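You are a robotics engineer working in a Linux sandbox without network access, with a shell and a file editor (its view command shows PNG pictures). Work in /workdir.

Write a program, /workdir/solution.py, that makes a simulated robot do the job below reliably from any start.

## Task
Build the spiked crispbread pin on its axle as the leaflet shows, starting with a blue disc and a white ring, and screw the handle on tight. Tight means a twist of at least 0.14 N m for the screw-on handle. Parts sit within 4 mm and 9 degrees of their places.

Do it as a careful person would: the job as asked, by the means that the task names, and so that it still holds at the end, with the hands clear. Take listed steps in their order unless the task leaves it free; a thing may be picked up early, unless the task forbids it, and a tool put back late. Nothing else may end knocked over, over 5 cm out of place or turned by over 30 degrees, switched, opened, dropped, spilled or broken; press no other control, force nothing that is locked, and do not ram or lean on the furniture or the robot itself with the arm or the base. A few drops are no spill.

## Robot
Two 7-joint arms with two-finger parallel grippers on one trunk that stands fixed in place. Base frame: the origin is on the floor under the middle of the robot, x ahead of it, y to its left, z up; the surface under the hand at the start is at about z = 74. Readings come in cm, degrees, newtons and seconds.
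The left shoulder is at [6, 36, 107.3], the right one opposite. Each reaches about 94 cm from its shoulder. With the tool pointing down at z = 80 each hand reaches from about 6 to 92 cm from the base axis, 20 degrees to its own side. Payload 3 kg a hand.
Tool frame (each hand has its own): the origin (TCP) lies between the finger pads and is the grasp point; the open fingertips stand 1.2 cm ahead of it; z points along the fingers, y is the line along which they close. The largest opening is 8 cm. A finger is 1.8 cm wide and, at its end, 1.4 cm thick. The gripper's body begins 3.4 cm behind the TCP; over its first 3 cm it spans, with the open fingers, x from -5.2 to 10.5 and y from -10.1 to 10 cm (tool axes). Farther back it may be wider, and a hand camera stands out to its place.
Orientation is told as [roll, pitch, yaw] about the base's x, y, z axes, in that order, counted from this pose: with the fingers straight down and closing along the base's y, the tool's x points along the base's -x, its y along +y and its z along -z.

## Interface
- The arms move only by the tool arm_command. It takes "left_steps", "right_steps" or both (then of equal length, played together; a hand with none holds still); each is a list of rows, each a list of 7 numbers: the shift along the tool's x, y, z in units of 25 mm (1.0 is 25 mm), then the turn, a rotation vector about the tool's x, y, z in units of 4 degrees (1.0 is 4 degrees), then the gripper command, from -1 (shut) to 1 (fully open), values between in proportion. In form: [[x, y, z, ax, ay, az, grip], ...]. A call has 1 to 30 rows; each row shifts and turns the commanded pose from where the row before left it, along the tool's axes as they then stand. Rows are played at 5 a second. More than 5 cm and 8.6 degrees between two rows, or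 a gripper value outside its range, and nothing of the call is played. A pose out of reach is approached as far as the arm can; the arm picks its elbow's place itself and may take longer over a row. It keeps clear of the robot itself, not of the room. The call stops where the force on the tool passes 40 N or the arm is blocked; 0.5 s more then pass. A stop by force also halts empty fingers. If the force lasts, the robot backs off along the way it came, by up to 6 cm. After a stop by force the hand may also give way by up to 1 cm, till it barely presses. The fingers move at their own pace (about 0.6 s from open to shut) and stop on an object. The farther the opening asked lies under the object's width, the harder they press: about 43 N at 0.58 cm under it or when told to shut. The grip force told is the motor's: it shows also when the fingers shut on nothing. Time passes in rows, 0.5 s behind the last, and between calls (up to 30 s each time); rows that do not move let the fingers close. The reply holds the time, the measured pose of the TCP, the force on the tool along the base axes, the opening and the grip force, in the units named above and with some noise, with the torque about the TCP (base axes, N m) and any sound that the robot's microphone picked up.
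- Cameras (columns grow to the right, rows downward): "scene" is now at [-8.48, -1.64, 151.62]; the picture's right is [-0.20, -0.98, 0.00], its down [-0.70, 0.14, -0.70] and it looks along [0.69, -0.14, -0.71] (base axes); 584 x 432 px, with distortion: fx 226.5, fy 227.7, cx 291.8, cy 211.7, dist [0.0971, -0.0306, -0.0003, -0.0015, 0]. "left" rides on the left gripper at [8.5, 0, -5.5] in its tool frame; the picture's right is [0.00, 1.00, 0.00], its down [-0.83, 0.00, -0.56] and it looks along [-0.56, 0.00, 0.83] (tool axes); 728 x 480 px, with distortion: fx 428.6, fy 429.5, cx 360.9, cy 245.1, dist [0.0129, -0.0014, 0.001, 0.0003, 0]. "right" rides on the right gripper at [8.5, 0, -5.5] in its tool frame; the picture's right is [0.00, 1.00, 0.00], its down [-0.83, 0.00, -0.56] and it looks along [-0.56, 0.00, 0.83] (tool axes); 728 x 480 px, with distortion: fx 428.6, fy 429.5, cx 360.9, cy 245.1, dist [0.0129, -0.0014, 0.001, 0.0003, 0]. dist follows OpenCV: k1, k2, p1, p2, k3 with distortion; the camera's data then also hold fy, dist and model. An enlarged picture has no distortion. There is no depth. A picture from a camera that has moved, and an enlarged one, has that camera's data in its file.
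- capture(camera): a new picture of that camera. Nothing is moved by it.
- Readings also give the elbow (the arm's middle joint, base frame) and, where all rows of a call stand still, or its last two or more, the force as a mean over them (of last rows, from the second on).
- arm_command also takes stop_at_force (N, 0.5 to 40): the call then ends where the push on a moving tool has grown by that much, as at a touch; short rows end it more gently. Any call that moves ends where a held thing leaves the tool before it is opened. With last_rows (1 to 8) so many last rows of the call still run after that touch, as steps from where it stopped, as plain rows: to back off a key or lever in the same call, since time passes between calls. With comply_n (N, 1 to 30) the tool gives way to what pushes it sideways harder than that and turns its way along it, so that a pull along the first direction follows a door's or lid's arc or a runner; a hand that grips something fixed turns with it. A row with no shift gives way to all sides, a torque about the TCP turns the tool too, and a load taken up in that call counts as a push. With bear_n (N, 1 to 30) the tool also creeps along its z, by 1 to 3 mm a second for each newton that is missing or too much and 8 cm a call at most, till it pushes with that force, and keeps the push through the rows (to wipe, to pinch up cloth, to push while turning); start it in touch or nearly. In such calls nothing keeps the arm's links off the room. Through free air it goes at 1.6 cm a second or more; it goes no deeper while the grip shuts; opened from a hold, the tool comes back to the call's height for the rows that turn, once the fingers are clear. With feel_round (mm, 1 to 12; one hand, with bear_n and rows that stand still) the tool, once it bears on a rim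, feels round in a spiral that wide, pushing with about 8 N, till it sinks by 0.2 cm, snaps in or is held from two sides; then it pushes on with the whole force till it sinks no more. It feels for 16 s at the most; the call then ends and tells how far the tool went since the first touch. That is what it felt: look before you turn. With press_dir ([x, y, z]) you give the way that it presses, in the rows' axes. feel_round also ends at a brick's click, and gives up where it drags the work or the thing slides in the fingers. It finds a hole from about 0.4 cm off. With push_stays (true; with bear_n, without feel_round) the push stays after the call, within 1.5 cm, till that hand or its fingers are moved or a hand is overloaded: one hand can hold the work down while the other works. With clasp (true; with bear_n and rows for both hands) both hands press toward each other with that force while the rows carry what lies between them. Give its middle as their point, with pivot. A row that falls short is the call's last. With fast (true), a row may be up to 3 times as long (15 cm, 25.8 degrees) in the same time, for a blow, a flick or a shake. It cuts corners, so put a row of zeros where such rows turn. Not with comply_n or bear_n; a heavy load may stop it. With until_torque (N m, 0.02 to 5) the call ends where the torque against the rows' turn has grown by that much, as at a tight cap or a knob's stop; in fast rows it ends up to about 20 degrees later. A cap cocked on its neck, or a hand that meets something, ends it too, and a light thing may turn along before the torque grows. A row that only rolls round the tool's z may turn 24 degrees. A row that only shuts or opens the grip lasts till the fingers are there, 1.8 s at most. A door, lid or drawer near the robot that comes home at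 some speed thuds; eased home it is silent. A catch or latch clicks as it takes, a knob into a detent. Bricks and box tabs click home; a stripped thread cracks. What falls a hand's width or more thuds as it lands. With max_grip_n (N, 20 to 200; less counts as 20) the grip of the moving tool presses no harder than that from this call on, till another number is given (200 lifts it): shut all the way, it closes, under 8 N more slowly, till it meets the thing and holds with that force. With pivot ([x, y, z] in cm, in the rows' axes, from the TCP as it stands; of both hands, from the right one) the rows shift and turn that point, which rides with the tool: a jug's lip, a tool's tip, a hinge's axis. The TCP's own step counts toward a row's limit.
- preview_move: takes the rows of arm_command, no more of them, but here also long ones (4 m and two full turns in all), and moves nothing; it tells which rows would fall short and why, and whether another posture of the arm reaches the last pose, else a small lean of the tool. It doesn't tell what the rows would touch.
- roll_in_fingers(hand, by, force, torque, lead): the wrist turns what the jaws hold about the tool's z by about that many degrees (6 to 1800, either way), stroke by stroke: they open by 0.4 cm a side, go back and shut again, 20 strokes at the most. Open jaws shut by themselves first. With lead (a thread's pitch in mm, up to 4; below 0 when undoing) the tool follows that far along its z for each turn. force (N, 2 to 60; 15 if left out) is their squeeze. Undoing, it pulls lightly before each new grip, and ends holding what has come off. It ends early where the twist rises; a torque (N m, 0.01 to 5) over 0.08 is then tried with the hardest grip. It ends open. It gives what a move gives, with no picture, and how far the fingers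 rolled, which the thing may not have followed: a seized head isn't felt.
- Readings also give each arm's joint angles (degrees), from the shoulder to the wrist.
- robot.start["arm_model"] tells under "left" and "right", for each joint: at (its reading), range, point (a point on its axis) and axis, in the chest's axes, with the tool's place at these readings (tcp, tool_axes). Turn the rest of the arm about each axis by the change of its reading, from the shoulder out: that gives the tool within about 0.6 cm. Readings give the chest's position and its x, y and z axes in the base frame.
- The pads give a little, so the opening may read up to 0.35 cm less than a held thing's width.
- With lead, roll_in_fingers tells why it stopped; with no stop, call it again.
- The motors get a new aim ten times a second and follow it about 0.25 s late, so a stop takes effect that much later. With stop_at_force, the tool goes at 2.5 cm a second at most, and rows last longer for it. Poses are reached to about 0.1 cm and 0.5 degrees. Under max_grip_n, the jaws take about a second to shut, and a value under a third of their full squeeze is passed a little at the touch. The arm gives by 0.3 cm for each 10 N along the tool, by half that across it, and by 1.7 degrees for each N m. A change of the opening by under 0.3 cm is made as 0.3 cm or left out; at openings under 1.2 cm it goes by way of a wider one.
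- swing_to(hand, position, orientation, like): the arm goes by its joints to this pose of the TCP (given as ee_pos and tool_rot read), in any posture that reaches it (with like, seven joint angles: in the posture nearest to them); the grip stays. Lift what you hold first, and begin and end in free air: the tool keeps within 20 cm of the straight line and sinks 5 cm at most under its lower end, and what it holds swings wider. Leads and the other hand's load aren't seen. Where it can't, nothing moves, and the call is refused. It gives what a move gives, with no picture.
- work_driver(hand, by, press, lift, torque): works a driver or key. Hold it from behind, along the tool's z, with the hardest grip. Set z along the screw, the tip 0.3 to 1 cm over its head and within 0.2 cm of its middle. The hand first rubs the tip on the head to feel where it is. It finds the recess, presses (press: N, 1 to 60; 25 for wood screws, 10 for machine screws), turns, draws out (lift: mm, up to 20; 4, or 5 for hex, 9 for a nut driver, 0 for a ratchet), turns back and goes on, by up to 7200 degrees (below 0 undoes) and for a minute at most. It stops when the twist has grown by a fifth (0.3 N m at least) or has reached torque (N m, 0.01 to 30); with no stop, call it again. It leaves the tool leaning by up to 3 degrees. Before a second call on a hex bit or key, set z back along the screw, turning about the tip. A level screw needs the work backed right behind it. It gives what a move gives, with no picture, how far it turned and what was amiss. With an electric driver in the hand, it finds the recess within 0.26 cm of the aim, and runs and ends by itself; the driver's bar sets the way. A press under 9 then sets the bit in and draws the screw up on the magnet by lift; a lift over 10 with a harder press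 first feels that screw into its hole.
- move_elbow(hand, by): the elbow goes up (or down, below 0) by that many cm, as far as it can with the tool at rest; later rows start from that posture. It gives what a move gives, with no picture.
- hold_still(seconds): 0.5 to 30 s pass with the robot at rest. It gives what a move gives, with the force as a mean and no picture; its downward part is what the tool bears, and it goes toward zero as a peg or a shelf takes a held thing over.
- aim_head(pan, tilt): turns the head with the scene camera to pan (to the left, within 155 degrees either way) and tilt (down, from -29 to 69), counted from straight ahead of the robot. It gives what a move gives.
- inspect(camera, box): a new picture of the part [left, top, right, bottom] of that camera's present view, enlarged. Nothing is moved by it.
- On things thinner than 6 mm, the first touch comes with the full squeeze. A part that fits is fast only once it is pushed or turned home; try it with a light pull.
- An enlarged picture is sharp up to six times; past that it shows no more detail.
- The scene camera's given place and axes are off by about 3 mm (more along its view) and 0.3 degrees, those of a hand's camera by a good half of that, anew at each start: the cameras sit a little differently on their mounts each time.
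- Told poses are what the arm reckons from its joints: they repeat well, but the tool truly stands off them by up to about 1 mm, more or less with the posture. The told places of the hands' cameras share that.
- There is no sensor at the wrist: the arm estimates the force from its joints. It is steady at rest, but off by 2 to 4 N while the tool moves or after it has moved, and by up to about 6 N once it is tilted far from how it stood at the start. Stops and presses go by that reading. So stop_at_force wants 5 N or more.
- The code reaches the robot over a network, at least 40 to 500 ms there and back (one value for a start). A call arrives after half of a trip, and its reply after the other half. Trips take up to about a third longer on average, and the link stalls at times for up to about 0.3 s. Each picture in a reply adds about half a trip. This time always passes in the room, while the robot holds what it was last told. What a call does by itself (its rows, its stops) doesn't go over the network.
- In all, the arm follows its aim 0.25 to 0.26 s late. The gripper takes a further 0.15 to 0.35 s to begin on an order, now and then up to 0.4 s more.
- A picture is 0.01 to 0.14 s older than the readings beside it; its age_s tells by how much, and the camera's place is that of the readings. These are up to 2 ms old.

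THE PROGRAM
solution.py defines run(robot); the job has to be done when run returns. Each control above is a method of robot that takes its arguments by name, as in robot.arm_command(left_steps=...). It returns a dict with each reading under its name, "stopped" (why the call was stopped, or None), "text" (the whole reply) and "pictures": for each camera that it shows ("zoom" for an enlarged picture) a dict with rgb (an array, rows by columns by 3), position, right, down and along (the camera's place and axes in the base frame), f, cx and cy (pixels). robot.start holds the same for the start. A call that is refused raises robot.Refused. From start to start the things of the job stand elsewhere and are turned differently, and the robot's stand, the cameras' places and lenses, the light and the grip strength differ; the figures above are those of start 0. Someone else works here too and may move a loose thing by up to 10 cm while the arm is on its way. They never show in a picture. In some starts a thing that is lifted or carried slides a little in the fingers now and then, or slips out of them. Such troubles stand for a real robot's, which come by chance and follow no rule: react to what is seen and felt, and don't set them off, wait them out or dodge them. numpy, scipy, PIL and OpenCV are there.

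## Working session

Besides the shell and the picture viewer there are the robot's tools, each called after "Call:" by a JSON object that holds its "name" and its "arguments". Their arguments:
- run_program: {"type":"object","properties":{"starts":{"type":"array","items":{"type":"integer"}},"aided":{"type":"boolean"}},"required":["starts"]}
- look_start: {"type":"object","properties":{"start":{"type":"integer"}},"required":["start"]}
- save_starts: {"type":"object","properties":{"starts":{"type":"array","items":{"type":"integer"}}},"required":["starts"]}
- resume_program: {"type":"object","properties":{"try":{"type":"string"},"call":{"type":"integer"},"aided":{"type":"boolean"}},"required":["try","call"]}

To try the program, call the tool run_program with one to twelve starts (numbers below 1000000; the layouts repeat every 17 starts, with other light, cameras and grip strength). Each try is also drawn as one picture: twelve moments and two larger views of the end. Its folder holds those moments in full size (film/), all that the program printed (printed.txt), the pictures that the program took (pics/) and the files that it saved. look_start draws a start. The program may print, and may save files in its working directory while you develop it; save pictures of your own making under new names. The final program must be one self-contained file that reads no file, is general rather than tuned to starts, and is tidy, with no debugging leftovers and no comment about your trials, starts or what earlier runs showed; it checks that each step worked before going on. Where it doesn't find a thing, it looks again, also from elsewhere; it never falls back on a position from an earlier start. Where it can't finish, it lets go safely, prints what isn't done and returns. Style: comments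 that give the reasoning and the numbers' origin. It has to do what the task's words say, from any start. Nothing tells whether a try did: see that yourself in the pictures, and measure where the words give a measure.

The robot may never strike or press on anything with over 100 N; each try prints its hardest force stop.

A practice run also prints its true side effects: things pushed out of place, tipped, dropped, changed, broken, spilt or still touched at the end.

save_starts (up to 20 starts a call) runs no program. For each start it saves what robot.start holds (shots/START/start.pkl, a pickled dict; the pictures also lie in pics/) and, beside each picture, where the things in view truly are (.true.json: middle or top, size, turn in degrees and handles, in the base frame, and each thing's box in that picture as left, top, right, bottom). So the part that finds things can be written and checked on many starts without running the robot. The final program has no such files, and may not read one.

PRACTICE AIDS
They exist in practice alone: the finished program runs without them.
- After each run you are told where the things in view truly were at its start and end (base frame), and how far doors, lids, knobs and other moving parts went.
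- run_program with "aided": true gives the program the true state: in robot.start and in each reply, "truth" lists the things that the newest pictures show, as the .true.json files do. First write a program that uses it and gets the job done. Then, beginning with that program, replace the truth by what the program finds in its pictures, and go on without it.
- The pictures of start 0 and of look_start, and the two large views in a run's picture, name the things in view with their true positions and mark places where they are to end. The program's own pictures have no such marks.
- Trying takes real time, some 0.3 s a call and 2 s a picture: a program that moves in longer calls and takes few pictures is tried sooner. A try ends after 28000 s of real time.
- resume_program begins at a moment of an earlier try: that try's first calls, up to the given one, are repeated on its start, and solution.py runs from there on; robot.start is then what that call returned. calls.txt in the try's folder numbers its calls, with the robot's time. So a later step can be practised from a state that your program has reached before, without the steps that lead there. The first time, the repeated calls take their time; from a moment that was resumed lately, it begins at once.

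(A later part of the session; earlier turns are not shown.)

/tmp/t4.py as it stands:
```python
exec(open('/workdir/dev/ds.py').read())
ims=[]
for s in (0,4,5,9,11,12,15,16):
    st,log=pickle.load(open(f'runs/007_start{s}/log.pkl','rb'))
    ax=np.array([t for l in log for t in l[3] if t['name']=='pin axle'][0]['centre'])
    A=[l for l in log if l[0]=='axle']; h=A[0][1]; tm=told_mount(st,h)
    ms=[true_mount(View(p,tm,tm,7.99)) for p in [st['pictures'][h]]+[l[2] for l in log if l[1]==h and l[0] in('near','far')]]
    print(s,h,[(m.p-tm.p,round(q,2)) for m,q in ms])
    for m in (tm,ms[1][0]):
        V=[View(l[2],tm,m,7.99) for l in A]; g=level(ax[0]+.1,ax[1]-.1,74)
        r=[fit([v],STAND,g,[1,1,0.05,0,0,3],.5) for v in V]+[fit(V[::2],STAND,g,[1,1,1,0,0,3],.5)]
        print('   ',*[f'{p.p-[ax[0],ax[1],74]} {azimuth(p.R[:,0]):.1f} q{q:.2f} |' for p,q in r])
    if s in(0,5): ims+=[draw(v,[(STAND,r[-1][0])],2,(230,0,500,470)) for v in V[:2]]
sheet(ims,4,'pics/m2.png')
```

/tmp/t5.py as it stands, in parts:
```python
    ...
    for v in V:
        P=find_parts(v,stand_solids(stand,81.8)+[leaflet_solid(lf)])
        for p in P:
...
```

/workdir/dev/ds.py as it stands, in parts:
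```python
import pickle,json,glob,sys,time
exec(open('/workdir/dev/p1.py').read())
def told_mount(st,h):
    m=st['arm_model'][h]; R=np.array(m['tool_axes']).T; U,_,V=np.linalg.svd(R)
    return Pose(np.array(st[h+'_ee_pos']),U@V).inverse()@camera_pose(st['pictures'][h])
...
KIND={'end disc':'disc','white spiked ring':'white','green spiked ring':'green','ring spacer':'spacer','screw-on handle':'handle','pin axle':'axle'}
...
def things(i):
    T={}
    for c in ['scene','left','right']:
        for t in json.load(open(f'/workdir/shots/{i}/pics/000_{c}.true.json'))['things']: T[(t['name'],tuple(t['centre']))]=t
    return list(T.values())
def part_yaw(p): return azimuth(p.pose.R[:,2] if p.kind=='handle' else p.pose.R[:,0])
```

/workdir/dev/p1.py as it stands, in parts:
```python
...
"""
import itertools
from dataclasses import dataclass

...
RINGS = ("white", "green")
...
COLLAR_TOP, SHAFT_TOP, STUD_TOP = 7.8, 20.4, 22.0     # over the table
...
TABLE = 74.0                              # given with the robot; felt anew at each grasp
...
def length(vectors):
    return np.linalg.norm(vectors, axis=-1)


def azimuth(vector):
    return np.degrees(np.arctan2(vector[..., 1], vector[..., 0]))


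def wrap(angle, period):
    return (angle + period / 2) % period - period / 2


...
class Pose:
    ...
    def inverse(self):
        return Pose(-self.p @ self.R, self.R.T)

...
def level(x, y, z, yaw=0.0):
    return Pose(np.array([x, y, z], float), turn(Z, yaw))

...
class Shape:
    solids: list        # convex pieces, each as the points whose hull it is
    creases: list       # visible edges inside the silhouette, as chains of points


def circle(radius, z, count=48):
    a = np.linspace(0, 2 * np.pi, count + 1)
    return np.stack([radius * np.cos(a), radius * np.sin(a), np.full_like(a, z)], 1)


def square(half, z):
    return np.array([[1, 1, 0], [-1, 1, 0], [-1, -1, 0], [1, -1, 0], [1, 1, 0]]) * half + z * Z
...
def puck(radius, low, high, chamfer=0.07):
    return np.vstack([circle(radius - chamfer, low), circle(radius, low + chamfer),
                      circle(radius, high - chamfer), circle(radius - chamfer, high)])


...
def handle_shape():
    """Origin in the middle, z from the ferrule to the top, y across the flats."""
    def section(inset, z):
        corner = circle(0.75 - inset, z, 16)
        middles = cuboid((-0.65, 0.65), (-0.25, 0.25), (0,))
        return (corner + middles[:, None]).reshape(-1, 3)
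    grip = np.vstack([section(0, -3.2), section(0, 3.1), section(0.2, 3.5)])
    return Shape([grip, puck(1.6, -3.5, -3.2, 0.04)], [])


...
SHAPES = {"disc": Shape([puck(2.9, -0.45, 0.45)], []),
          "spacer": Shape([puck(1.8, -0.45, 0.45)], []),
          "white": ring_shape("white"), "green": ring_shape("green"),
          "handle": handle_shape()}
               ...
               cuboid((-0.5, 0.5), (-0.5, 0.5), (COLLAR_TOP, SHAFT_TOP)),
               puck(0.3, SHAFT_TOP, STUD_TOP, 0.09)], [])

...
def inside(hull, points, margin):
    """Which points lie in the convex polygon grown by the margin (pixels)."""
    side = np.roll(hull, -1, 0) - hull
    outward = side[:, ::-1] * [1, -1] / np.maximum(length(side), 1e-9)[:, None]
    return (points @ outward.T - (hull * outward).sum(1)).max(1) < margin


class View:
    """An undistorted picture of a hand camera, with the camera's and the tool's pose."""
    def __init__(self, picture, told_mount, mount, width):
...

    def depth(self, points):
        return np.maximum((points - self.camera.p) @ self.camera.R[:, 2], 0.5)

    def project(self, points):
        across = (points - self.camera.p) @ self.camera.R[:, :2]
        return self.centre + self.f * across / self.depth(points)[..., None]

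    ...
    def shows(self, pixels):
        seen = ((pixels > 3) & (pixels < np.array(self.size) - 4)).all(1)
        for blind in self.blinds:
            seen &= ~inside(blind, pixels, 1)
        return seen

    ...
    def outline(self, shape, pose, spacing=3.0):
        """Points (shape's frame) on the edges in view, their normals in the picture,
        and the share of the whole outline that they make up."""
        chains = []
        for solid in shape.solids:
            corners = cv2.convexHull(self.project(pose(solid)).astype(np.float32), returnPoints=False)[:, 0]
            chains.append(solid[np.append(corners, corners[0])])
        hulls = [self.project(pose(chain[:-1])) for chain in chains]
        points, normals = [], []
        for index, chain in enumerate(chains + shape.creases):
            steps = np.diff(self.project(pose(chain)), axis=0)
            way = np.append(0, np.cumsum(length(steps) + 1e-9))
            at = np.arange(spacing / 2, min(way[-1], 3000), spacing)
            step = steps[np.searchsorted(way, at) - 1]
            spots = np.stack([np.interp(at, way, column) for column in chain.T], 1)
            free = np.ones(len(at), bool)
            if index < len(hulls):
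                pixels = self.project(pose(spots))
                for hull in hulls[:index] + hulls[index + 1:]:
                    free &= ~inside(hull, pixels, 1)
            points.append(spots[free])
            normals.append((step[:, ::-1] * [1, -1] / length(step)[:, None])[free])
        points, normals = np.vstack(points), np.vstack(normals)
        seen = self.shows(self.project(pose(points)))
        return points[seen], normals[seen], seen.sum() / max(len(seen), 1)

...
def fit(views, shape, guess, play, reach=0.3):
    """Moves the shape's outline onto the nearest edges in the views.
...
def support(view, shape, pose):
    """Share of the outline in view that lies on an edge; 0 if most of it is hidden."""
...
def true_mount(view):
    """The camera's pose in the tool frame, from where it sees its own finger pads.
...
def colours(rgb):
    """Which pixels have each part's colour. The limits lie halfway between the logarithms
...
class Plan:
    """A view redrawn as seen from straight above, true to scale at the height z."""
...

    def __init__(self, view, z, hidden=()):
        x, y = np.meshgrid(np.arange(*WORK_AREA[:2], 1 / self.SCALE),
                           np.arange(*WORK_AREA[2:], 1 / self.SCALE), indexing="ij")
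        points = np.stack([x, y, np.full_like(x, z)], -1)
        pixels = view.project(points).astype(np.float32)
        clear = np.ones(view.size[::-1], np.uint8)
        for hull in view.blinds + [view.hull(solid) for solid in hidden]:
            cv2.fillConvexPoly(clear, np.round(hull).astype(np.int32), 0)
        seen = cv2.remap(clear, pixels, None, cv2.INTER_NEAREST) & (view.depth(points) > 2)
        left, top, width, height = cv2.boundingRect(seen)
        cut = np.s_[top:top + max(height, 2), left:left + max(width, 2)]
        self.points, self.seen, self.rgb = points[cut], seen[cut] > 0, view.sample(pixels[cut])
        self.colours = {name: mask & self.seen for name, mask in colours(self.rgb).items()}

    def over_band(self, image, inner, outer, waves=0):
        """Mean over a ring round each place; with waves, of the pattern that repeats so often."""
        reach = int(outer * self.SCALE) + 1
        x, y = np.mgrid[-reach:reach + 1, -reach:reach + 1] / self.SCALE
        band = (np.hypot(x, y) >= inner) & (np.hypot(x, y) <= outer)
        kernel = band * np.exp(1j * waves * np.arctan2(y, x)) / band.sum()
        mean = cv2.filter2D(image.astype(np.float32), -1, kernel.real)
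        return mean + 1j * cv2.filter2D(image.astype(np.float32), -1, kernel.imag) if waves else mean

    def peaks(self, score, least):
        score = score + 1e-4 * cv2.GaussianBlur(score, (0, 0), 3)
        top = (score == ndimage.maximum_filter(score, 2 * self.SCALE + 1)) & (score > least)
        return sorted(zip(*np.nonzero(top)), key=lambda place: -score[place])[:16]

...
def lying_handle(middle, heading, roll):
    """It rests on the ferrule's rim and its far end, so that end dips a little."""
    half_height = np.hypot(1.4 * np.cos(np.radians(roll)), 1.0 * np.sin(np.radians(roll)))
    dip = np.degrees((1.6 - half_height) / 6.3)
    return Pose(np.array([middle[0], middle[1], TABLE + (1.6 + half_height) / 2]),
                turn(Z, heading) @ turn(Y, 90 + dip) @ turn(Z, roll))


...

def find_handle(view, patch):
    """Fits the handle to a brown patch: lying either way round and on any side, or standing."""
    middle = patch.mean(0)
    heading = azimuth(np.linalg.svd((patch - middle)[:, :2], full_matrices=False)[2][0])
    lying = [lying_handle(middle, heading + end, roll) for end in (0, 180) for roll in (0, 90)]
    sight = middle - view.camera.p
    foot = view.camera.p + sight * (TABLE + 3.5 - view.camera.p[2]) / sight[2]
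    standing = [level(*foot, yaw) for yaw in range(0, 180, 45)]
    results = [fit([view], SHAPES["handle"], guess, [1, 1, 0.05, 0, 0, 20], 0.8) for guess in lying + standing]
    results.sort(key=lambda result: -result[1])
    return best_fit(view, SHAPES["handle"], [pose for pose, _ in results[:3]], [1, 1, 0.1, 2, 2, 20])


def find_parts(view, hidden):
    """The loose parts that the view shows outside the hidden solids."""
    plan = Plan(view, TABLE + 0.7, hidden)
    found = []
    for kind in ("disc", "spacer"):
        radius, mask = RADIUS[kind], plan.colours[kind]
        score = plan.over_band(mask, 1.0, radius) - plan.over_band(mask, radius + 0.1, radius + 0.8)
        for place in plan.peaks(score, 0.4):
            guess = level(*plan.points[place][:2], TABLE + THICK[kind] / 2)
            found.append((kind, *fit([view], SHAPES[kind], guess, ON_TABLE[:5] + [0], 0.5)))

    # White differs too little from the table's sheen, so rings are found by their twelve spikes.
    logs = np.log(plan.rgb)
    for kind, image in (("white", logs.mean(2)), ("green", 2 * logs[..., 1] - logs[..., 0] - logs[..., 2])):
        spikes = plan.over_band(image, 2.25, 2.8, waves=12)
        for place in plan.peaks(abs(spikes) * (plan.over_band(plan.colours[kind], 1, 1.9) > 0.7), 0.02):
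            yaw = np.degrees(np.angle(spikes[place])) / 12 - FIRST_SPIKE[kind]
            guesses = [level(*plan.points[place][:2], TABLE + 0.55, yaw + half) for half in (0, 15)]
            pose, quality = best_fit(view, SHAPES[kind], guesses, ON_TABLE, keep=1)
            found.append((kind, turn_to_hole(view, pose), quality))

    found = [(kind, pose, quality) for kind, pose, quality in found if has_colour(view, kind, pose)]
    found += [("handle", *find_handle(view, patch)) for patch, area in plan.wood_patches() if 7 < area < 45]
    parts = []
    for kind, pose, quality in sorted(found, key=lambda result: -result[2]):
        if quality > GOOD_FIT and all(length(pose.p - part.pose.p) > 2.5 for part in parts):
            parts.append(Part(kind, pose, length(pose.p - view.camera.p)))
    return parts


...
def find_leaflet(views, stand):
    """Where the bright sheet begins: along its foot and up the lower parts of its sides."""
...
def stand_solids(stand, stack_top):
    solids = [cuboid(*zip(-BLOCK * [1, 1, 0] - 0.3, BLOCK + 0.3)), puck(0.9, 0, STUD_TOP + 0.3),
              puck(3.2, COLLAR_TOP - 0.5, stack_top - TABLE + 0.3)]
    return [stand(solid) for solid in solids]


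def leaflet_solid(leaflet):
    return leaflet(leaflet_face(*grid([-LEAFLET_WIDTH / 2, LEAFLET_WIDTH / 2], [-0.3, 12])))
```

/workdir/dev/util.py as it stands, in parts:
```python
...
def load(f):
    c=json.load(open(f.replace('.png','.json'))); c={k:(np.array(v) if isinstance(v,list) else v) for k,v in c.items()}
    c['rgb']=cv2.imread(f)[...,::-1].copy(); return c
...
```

View /workdir/pics/m1.png

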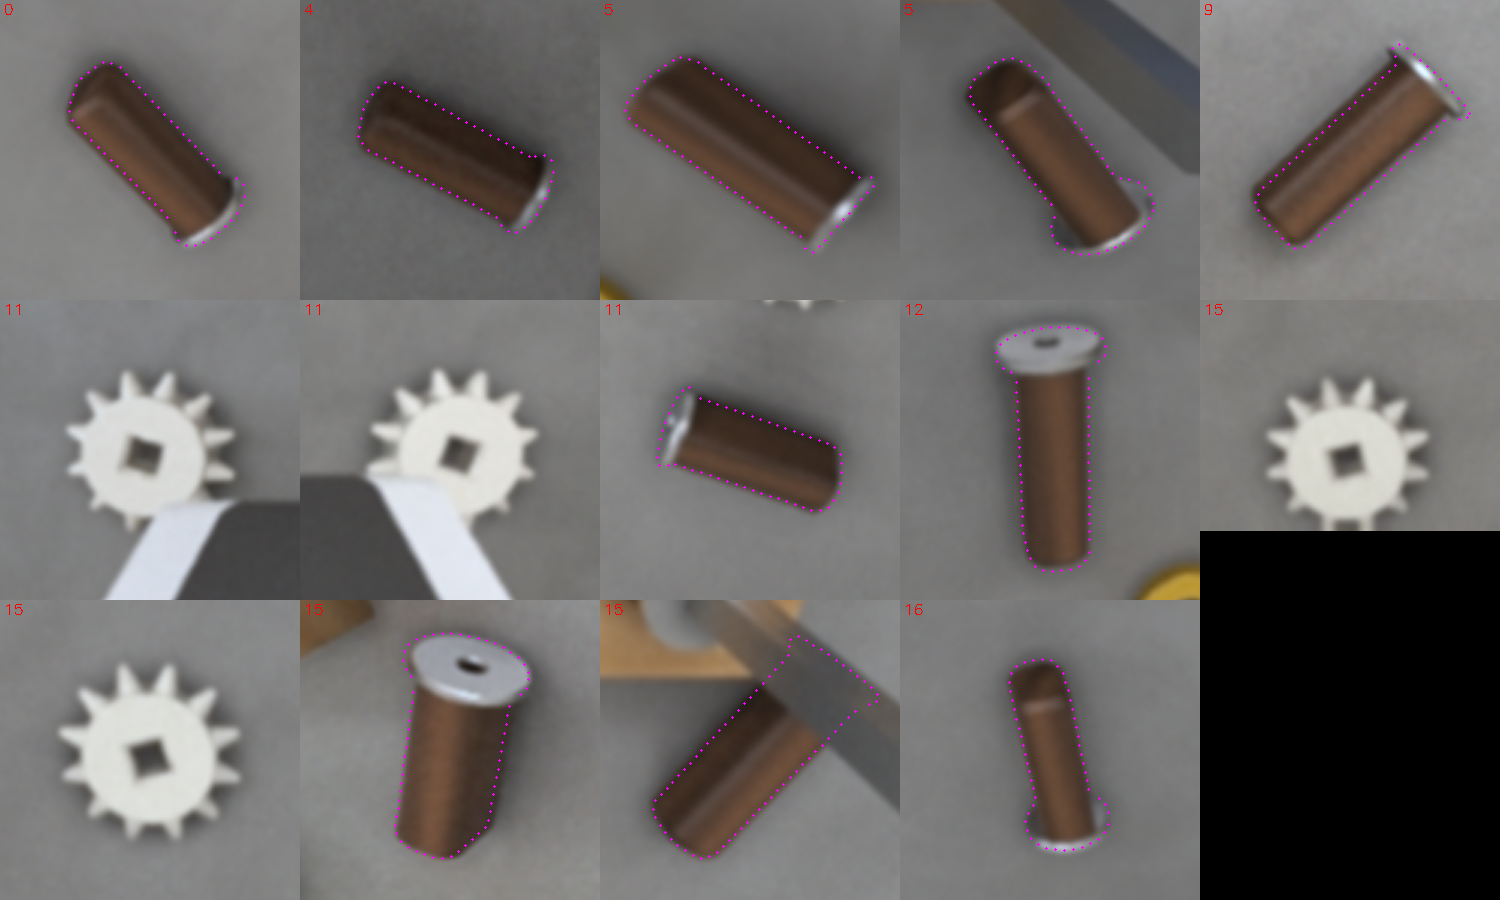

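```bash
cd /workdir && python3 - <<'E'
s=open('/workdir/dev/p1.py').read()
def rep(a,b,n=1):
    global s
    assert s.count(a)>=1,a
    s=s.replace(a,b)
rep('import itertools\n','import copy\nimport itertools\n')
rep('''    solids: list        # convex pieces, each as the points whose hull it is
    creases: list       # visible edges inside the silhouette, as chains of points
''','''    solids: list            # convex pieces, each as the points whose hull it is
    creases: list           # visible edges inside the silhouette, as chains of points
    stacked: bool = False   # pieces of unlike colour along z: the nearer shows against the farther

    def hides(self, one, other, eye):
        """Whether one piece covers the other's outline, seen from eye (shape's frame)."""
        gap = [abs(eye[2] - np.clip(eye[2], self.solids[i][:, 2].min(), self.solids[i][:, 2].max()))
               for i in (one, other)]
        return one != other and (not self.stacked or gap[0] < gap[1])
''')
rep('puck(1.6, -3.5, -3.2, 0.04)], [])','puck(1.6, -3.5, -3.2, 0.04)], [], True)')
rep('puck(0.3, SHAFT_TOP, STUD_TOP, 0.09)], [])','puck(0.3, SHAFT_TOP, STUD_TOP, 0.09)], [], True)')
rep('''                for hull in hulls[:index] + hulls[index + 1:]:
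                    free &= ~inside(hull, pixels, 1)
''','''                for other, hull in enumerate(hulls):
                    if shape.hides(other, index, eye):
                        free &= ~inside(hull, pixels, 1)
''')
rep('''        points, normals = [], []
        for index''','''        eye = pose.inverse()(self.camera.p)
        points, normals = [], []
        for index''')
rep('''    def depth(self, points):''','''    def without(self, solids):
        """The same view, blind also where these solids are."""
        view = copy.copy(self)
        view.blinds = self.blinds + [self.hull(solid) for solid in solids]
        return view

    def area(self, hulls):
        mask = np.zeros(self.size[::-1], np.uint8)
        for hull in hulls:
            cv2.fillConvexPoly(mask, np.round(hull).astype(np.int32), 1)
        return mask

    def depth(self, points):''')
rep('def __init__(self, view, z, hidden=()):','def __init__(self, view, z):')
rep('''        clear = np.ones(view.size[::-1], np.uint8)
        for hull in view.blinds + [view.hull(solid) for solid in hidden]:
            cv2.fillConvexPoly(clear, np.round(hull).astype(np.int32), 0)
        seen = cv2.remap(clear, pixels''','''        seen = cv2.remap(1 - view.area(view.blinds), pixels''')
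a=s.index('def find_handle'); b=s.index('def find_parts')
s=s[:a]+'''def brown_match(view, pose):
    """Overlap of the brown in the picture with the handle's grip at this pose, 0 to 1.
    The grey ferrule leaves little of an edge on the grey table, but it covers the brown."""
    shape = SHAPES["handle"]
    grip, ferrule = (view.area([view.hull(pose(solid))]) for solid in shape.solids)
    near = cv2.dilate(grip | ferrule, np.ones((15, 15))) > view.area(view.blinds)
    if shape.hides(1, 0, pose.inverse()(view.camera.p)):
        grip = grip > ferrule
    expected, brown = grip[near] > 0, colours(view.rgb[near])["wood"]
    return (expected & brown).sum() / max((expected | brown).sum(), 1)


def find_handle(view, patch):
    """Fits the handle to a brown patch: lying either way round and on any side, or standing."""
    middle = patch.mean(0)
    heading = azimuth(np.linalg.svd((patch - middle)[:, :2], full_matrices=False)[2][0])
    sight = middle - view.camera.p
    foot = view.camera.p + sight * (TABLE + 3.5 - view.camera.p[2]) / sight[2]
    ways = [lying_handle(middle, heading + end, roll) for end in (0, 180) for roll in (0, 90)]
    ways += [level(*foot, yaw) for yaw in (0, 60, 120)]
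    results = []
    for way in ways:
        shifted = [way + shift * way.R[:, 2] * [1, 1, 0] for shift in (0, -0.6, -1.2)]
        pose = max(shifted, key=lambda guess: brown_match(view, guess))
        pose, _ = fit([view], SHAPES["handle"], pose, [1, 1, 0.05, 0, 0, 30], 0.8)
        pose, quality = fit([view], SHAPES["handle"], pose, [1, 1, 0.1, 2, 2, 20])
        results.append((pose, quality, brown_match(view, pose)))
    return max(results, key=lambda result: result[1] + 2 * result[2])[:2]


'''+s[b:]
rep('''def find_parts(view, hidden):
    """The loose parts that the view shows outside the hidden solids."""
    plan = Plan(view, TABLE + 0.7, hidden)''','''def find_parts(view):
    """The loose parts that the view shows on the table."""
    plan = Plan(view, TABLE + 0.7)''')
rep('''        for place in plan.peaks(abs(spikes) * (plan.over_band(plan.colours[kind], 1, 1.9) > 0.7), 0.02):''',
'''        spread = plan.over_band(image ** 2, 2.25, 2.8) - plan.over_band(image, 2.25, 2.8) ** 2
        score = abs(spikes) / np.sqrt(spread + 0.002) * (plan.over_band(plan.colours[kind], 1, 1.9) > 0.7)
        for place in plan.peaks(score, 0.2):''')
open('/workdir/dev/p1.py','w').write(s)
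E
sed -i 's/find_parts(v,stand_solids(stand,81.8)+\[leaflet_solid(lf)\])/find_parts(v.without(stand_solids(stand,81.8)+[leaflet_solid(lf)]))/' /tmp/t5.py; python3 /tmp/t5.py; python3 /tmp/t4.py | awk 'NR%3==0'
```

```text
0 stand [None, None, '[-0.    5.71] 0.42', '[-0.01 -0.1 ] 0.89'] 1.2s
  leaflet [8.89 0.37] 0.0 0.81 1.3s
  missing [('white spiked ring', [48.6, -25.9, 74.5]), ('white spiked ring', [65.5, -22.1, 74.5]), ('white spiked ring', [60.1, -33.3, 74.5])] [0.12 0.98] 4.6s
4 stand [None, None, '[-0.89  3.07] 0.49', '[-0.03  0.02] 0.94'] 1.3s
  leaflet [9.31 0.15] -1.0 0.95 1.3s
  missing [('white spiked ring', [68.6, -27.4, 74.5]), ('white spiked ring', [69.2, -14.2, 74.5]), ('white spiked ring', [63.1, -37.3, 74.5])] [0.14 0.98] 4.4s
5 stand ['[-5.41  7.87] 0.24', '[-2.16 -2.37] 0.49', None, '[ 0.06 -0.05] 0.95'] 1.7s
  leaflet [ 8.9  -0.11] 0.0 0.91 1.2s
  missing [('white spiked ring', [75.8, -30.3, 74.5]), ('white spiked ring', [64.3, -34.0, 74.5]), ('white spiked ring', [70.1, -10.3, 74.5])] [0.09 0.98] 4.6s
9 stand ['[-5.43  7.81] 0.24', '[-2.43 -2.44] 0.50', None, '[-0.2  -0.18] 0.94'] 1.6s
  leaflet [9.43 0.19] -1.0 0.94 1.2s
  missing [('white spiked ring', [74.0, -25.8, 74.5]), ('white spiked ring', [55.5, -38.4, 74.5]), ('white spiked ring', [82.0, -36.0, 74.5])] [0.17 0.99] 4.6s
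11 stand [None, None, '[ 0.07 -0.06] 0.96', '[-0.04 -0.06] 0.97'] 1.4s
  leaflet [9.01 0.05] -0.5 0.92 1.3s
  missing [('white spiked ring', [54.6, 0.1, 74.5]), ('white spiked ring', [77.8, -27.5, 74.5]), ('white spiked ring', [72.9, -10.1, 74.5])] [0.12 0.99] 4.5s
12 stand ['[-0.12  8.01] 0.39', '[-0.15 -3.24] 0.39', None, '[-0.07 -0.15] 0.92'] 1.7s
  leaflet [ 9.41 -0.01] -0.5 0.86 1.3s
  missing [('white spiked ring', [38.1, -14.2, 74.5]), ('white spiked ring', [72.3, -35.2, 74.5]), ('white spiked ring', [33.2, -24.7, 74.5])] [0.12 0.99] 4.8s
15 stand ['[-5.54  7.22] 0.29', '[-2.23 -2.42] 0.48', None, '[ 0.01 -0.06] 0.92'] 1.8s
  leaflet [ 9.12 -0.12] -1.0 0.92 1.4s
   ! handle [69.65 -4.14 75.51] screw-on handle 0.08 -0.1 0.73 47
  missing [('white spiked ring', [46.2, -43.7, 74.5]), ('white spiked ring', [44.7, -15.4, 74.5]), ('white spiked ring', [65.8, -28.6, 74.5])] [0.1  0.98] 4.7s
16 stand [None, None, '[-0.05  0.05] 0.97', '[ 0.01 -0.03] 0.96'] 1.2s
  leaflet [ 8.8  -0.12] -0.5 0.8 1.3s
  missing [('white spiked ring', [68.5, 12.4, 74.5]), ('white spiked ring', [63.9, -25.3, 74.5]), ('white spiked ring', [53.1, 8.8, 74.5])] [0.07 0.99] 4.5s
    [ 0.   -0.01 -0.03] -0.1 q0.93 | [-0.06 -0.13 -0.04] -0.1 q0.97 | [ 0.03 -0.19 -0.03] -0.1 q0.97 | [ 0.02 -0.01 -0.1 ] -0.1 q0.64 |
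    [-0.01  0.05 -0.02] -0.0 q0.95 | [-0.02 -0.   -0.02] -0.1 q0.94 | [ 0.05 -0.01 -0.03] -0.1 q0.95 | [ 0.03  0.03 -0.13] -0.1 q0.89 |
    [ 0.09 -0.06 -0.01] -0.0 q0.94 | [-0.05  0.01 -0.03] 0.0 q0.95 | [-0.16 -0.13 -0.02] 0.1 q0.96 | [-0.02 -0.1   0.28] -0.1 q0.84 |
    [-0.09 -0.07 -0.06] 0.0 q0.93 | [-0.11 -0.22 -0.05] -0.0 q0.97 | [-0.01 -0.18 -0.04] 0.0 q0.96 | [-0.05 -0.08 -0.27] -0.0 q0.67 |
    [-0.03  0.05 -0.02] -0.1 q0.93 | [-0.13 -0.01 -0.02] -0.2 q0.97 | [-0.09 -0.13 -0.04] -0.2 q0.95 | [-0.04  0.04  0.01] -0.2 q0.64 |
    [-0.06 -0.13 -0.05] -0.2 q0.94 | [ 0.   -0.08 -0.06] -0.1 q0.96 | [-0.1  -0.03 -0.04] -0.1 q0.95 | [-0.07 -0.12 -0.05] 0.0 q0.82 |
    [0.05 0.04 0.01] -0.1 q0.95 | [ 0.1   0.02 -0.  ] -0.1 q0.95 | [ 0.07  0.08 -0.  ] 0.0 q0.95 | [ 0.06  0.06 -0.03] 0.0 q0.95 |
    [ 0.05 -0.01 -0.02] -0.0 q0.92 | [ 0.1   0.02 -0.04] 0.0 q0.95 | [ 0.03  0.09 -0.04] 0.0 q0.95 | [ 0.04  0.09 -0.02] 0.0 q0.74 |
```

```bash
cd /workdir && python3 - <<'E'
s=open('/workdir/dev/p1.py').read()
a=s.index('        kernel = band * np.exp'); b=s.index('    def peaks')
s=s[:a]+'''        if not waves:
            return cv2.filter2D(image.astype(np.float32), -1, band / band.sum())
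        wave = np.exp(1j * waves * np.arctan2(y, x))
        kernel = band * (wave - wave[band].mean()) / band.sum()
        return cv2.filter2D(image, -1, kernel.real) + 1j * cv2.filter2D(image, -1, kernel.imag)

'''+s[b:]
open('/workdir/dev/p1.py','w').write(s)
E
python3 /tmp/t5.py | grep -v 'stand\|leaflet'
cat > /tmp/t7.py <<'E'
exec(open('/workdir/dev/ds.py').read())
# start pictures of all 17 layouts: false or missed parts
for s in range(17):
    st=pickle.load(open(f'shots/{s}/start.pkl','rb')); T=things(s); ax=np.array([t for t in T if t['name']=='pin axle'][0]['centre']); stand=level(ax[0],ax[1],74)
    V=[];Q=[]
    for h in('left','right'):
        tm=told_mount(st,h); m,q=true_mount(View(st['pictures'][h],tm,tm,7.99)); V.append(View(st['pictures'][h],tm,m,7.99)); Q.append(round(q,2))
    lf,q=find_leaflet(V,stand); out=f'{s} pads {Q} leaf {(lf.p-ax)[:2]} {azimuth(lf.R[:,0]):.1f} q{q:.2f}'
    for v in V:
        w=v.without(stand_solids(stand,81.8)+[leaflet_solid(lf)]); P=find_parts(w); seen=set()
        for p in P:
            i=min(range(len(T)),key=lambda i:length((T[i]['centre']-p.pose.p)[:2])); t=T[i]; e=length((t['centre']-p.pose.p)[:2]); seen.add(i)
            dy=wrap(part_yaw(p)-t['yaw'],360 if p.kind=='handle' else 90) if p.kind in RINGS+('handle',) else 0
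            if e>.45 or KIND[t['name']]!=p.kind or abs(dy)>4: out+=f'\n   ! {p.kind} {p.pose.p} {t["name"]} {e:.2f} {dy:.1f} q{support(w,SHAPES[p.kind],p.pose):.2f}'
        for i,t in enumerate(T):
            if i not in seen and 'axle' not in t['name'] and w.shows(w.project(circle(2.5,0)+t['centre'])).mean()>.8: out+=f'\n   missed {t["name"]} {t["centre"]}'
    print(out)
E
python3 /tmp/t7.py
```

```text
  missing [] [0.12 0.98] 3.2s
  missing [] [0.13 0.97] 3.1s
  missing [] [0.1  0.97] 3.0s
  missing [] [0.19 0.98] 2.6s
  missing [] [0.1  0.97] 2.6s
  missing [] [0.12 0.99] 2.2s
   ! handle [69.65 -4.14 75.51] screw-on handle 0.08 -0.1 0.73 47
  missing [] [0.11 0.97] 2.7s
  missing [] [0.08 0.98] 4.2s
0 pads [np.float64(1.0), np.float64(1.0)] leaf [24.1  2. ] -2.5 q0.70
1 pads [np.float64(1.0), np.float64(1.0)] leaf [23.3 -5. ] -2.0 q0.74
2 pads [np.float64(0.56), np.float64(0.98)] leaf [22.5 -0.3] -4.5 q0.65
   ! spacer [60.57  6.57 74.41] ring spacer 1.74 0.0 q1.00
   ! spacer [68.66  7.51 74.43] ring spacer 1.65 0.0 q1.00
   ! spacer [67.66 -5.65 74.46] ring spacer 1.69 0.0 q1.00
   ! green [55.3  23.05 74.55] green spiked ring 1.67 -0.3 q1.00
   ! white [52.48  9.39 74.55] white spiked ring 1.72 0.4 q0.94
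3 pads [np.float64(1.0), np.float64(0.99)] leaf [21.4  7. ] 1.0 q0.92
4 pads [np.float64(0.99), np.float64(1.0)] leaf [22.8  6.3] -4.0 q0.79
5 pads [np.float64(1.0), np.float64(1.0)] leaf [24.4 -4. ] 2.0 q0.94
6 pads [np.float64(0.99), np.float64(0.99)] leaf [24.4 -5. ] 2.5 q0.70
   missed green spiked ring [85.5, 26.0, 74.5]
7 pads [np.float64(1.0), np.float64(1.0)] leaf [23.5  3. ] -2.0 q0.88
8 pads [np.float64(1.0), np.float64(1.0)] leaf [24.1 -2.4] -2.0 q0.94
   missed screw-on handle [79.7, 14.0, 75.5]
9 pads [np.float64(1.0), np.float64(1.0)] leaf [20.4  2. ] -5.5 q0.92
10 pads [np.float64(1.0), np.float64(0.99)] leaf [21.1 -2. ] -0.5 q0.92
11 pads [np.float64(0.97), np.float64(0.99)] leaf [22.1  8. ] -3.0 q0.90
12 pads [np.float64(1.0), np.float64(1.0)] leaf [ 23.9 -10.3] 2.5 q0.97
13 pads [np.float64(1.0), np.float64(0.99)] leaf [22.8  1.6] 6.5 q0.87
14 pads [np.float64(0.99), np.float64(1.0)] leaf [24.9  0. ] -1.0 q0.89
15 pads [np.float64(1.0), np.float64(1.0)] leaf [22.7 -1.3] -2.5 q0.94
16 pads [np.float64(1.0), np.float64(0.99)] leaf [24.2  9.7] 0.0 q0.74
```

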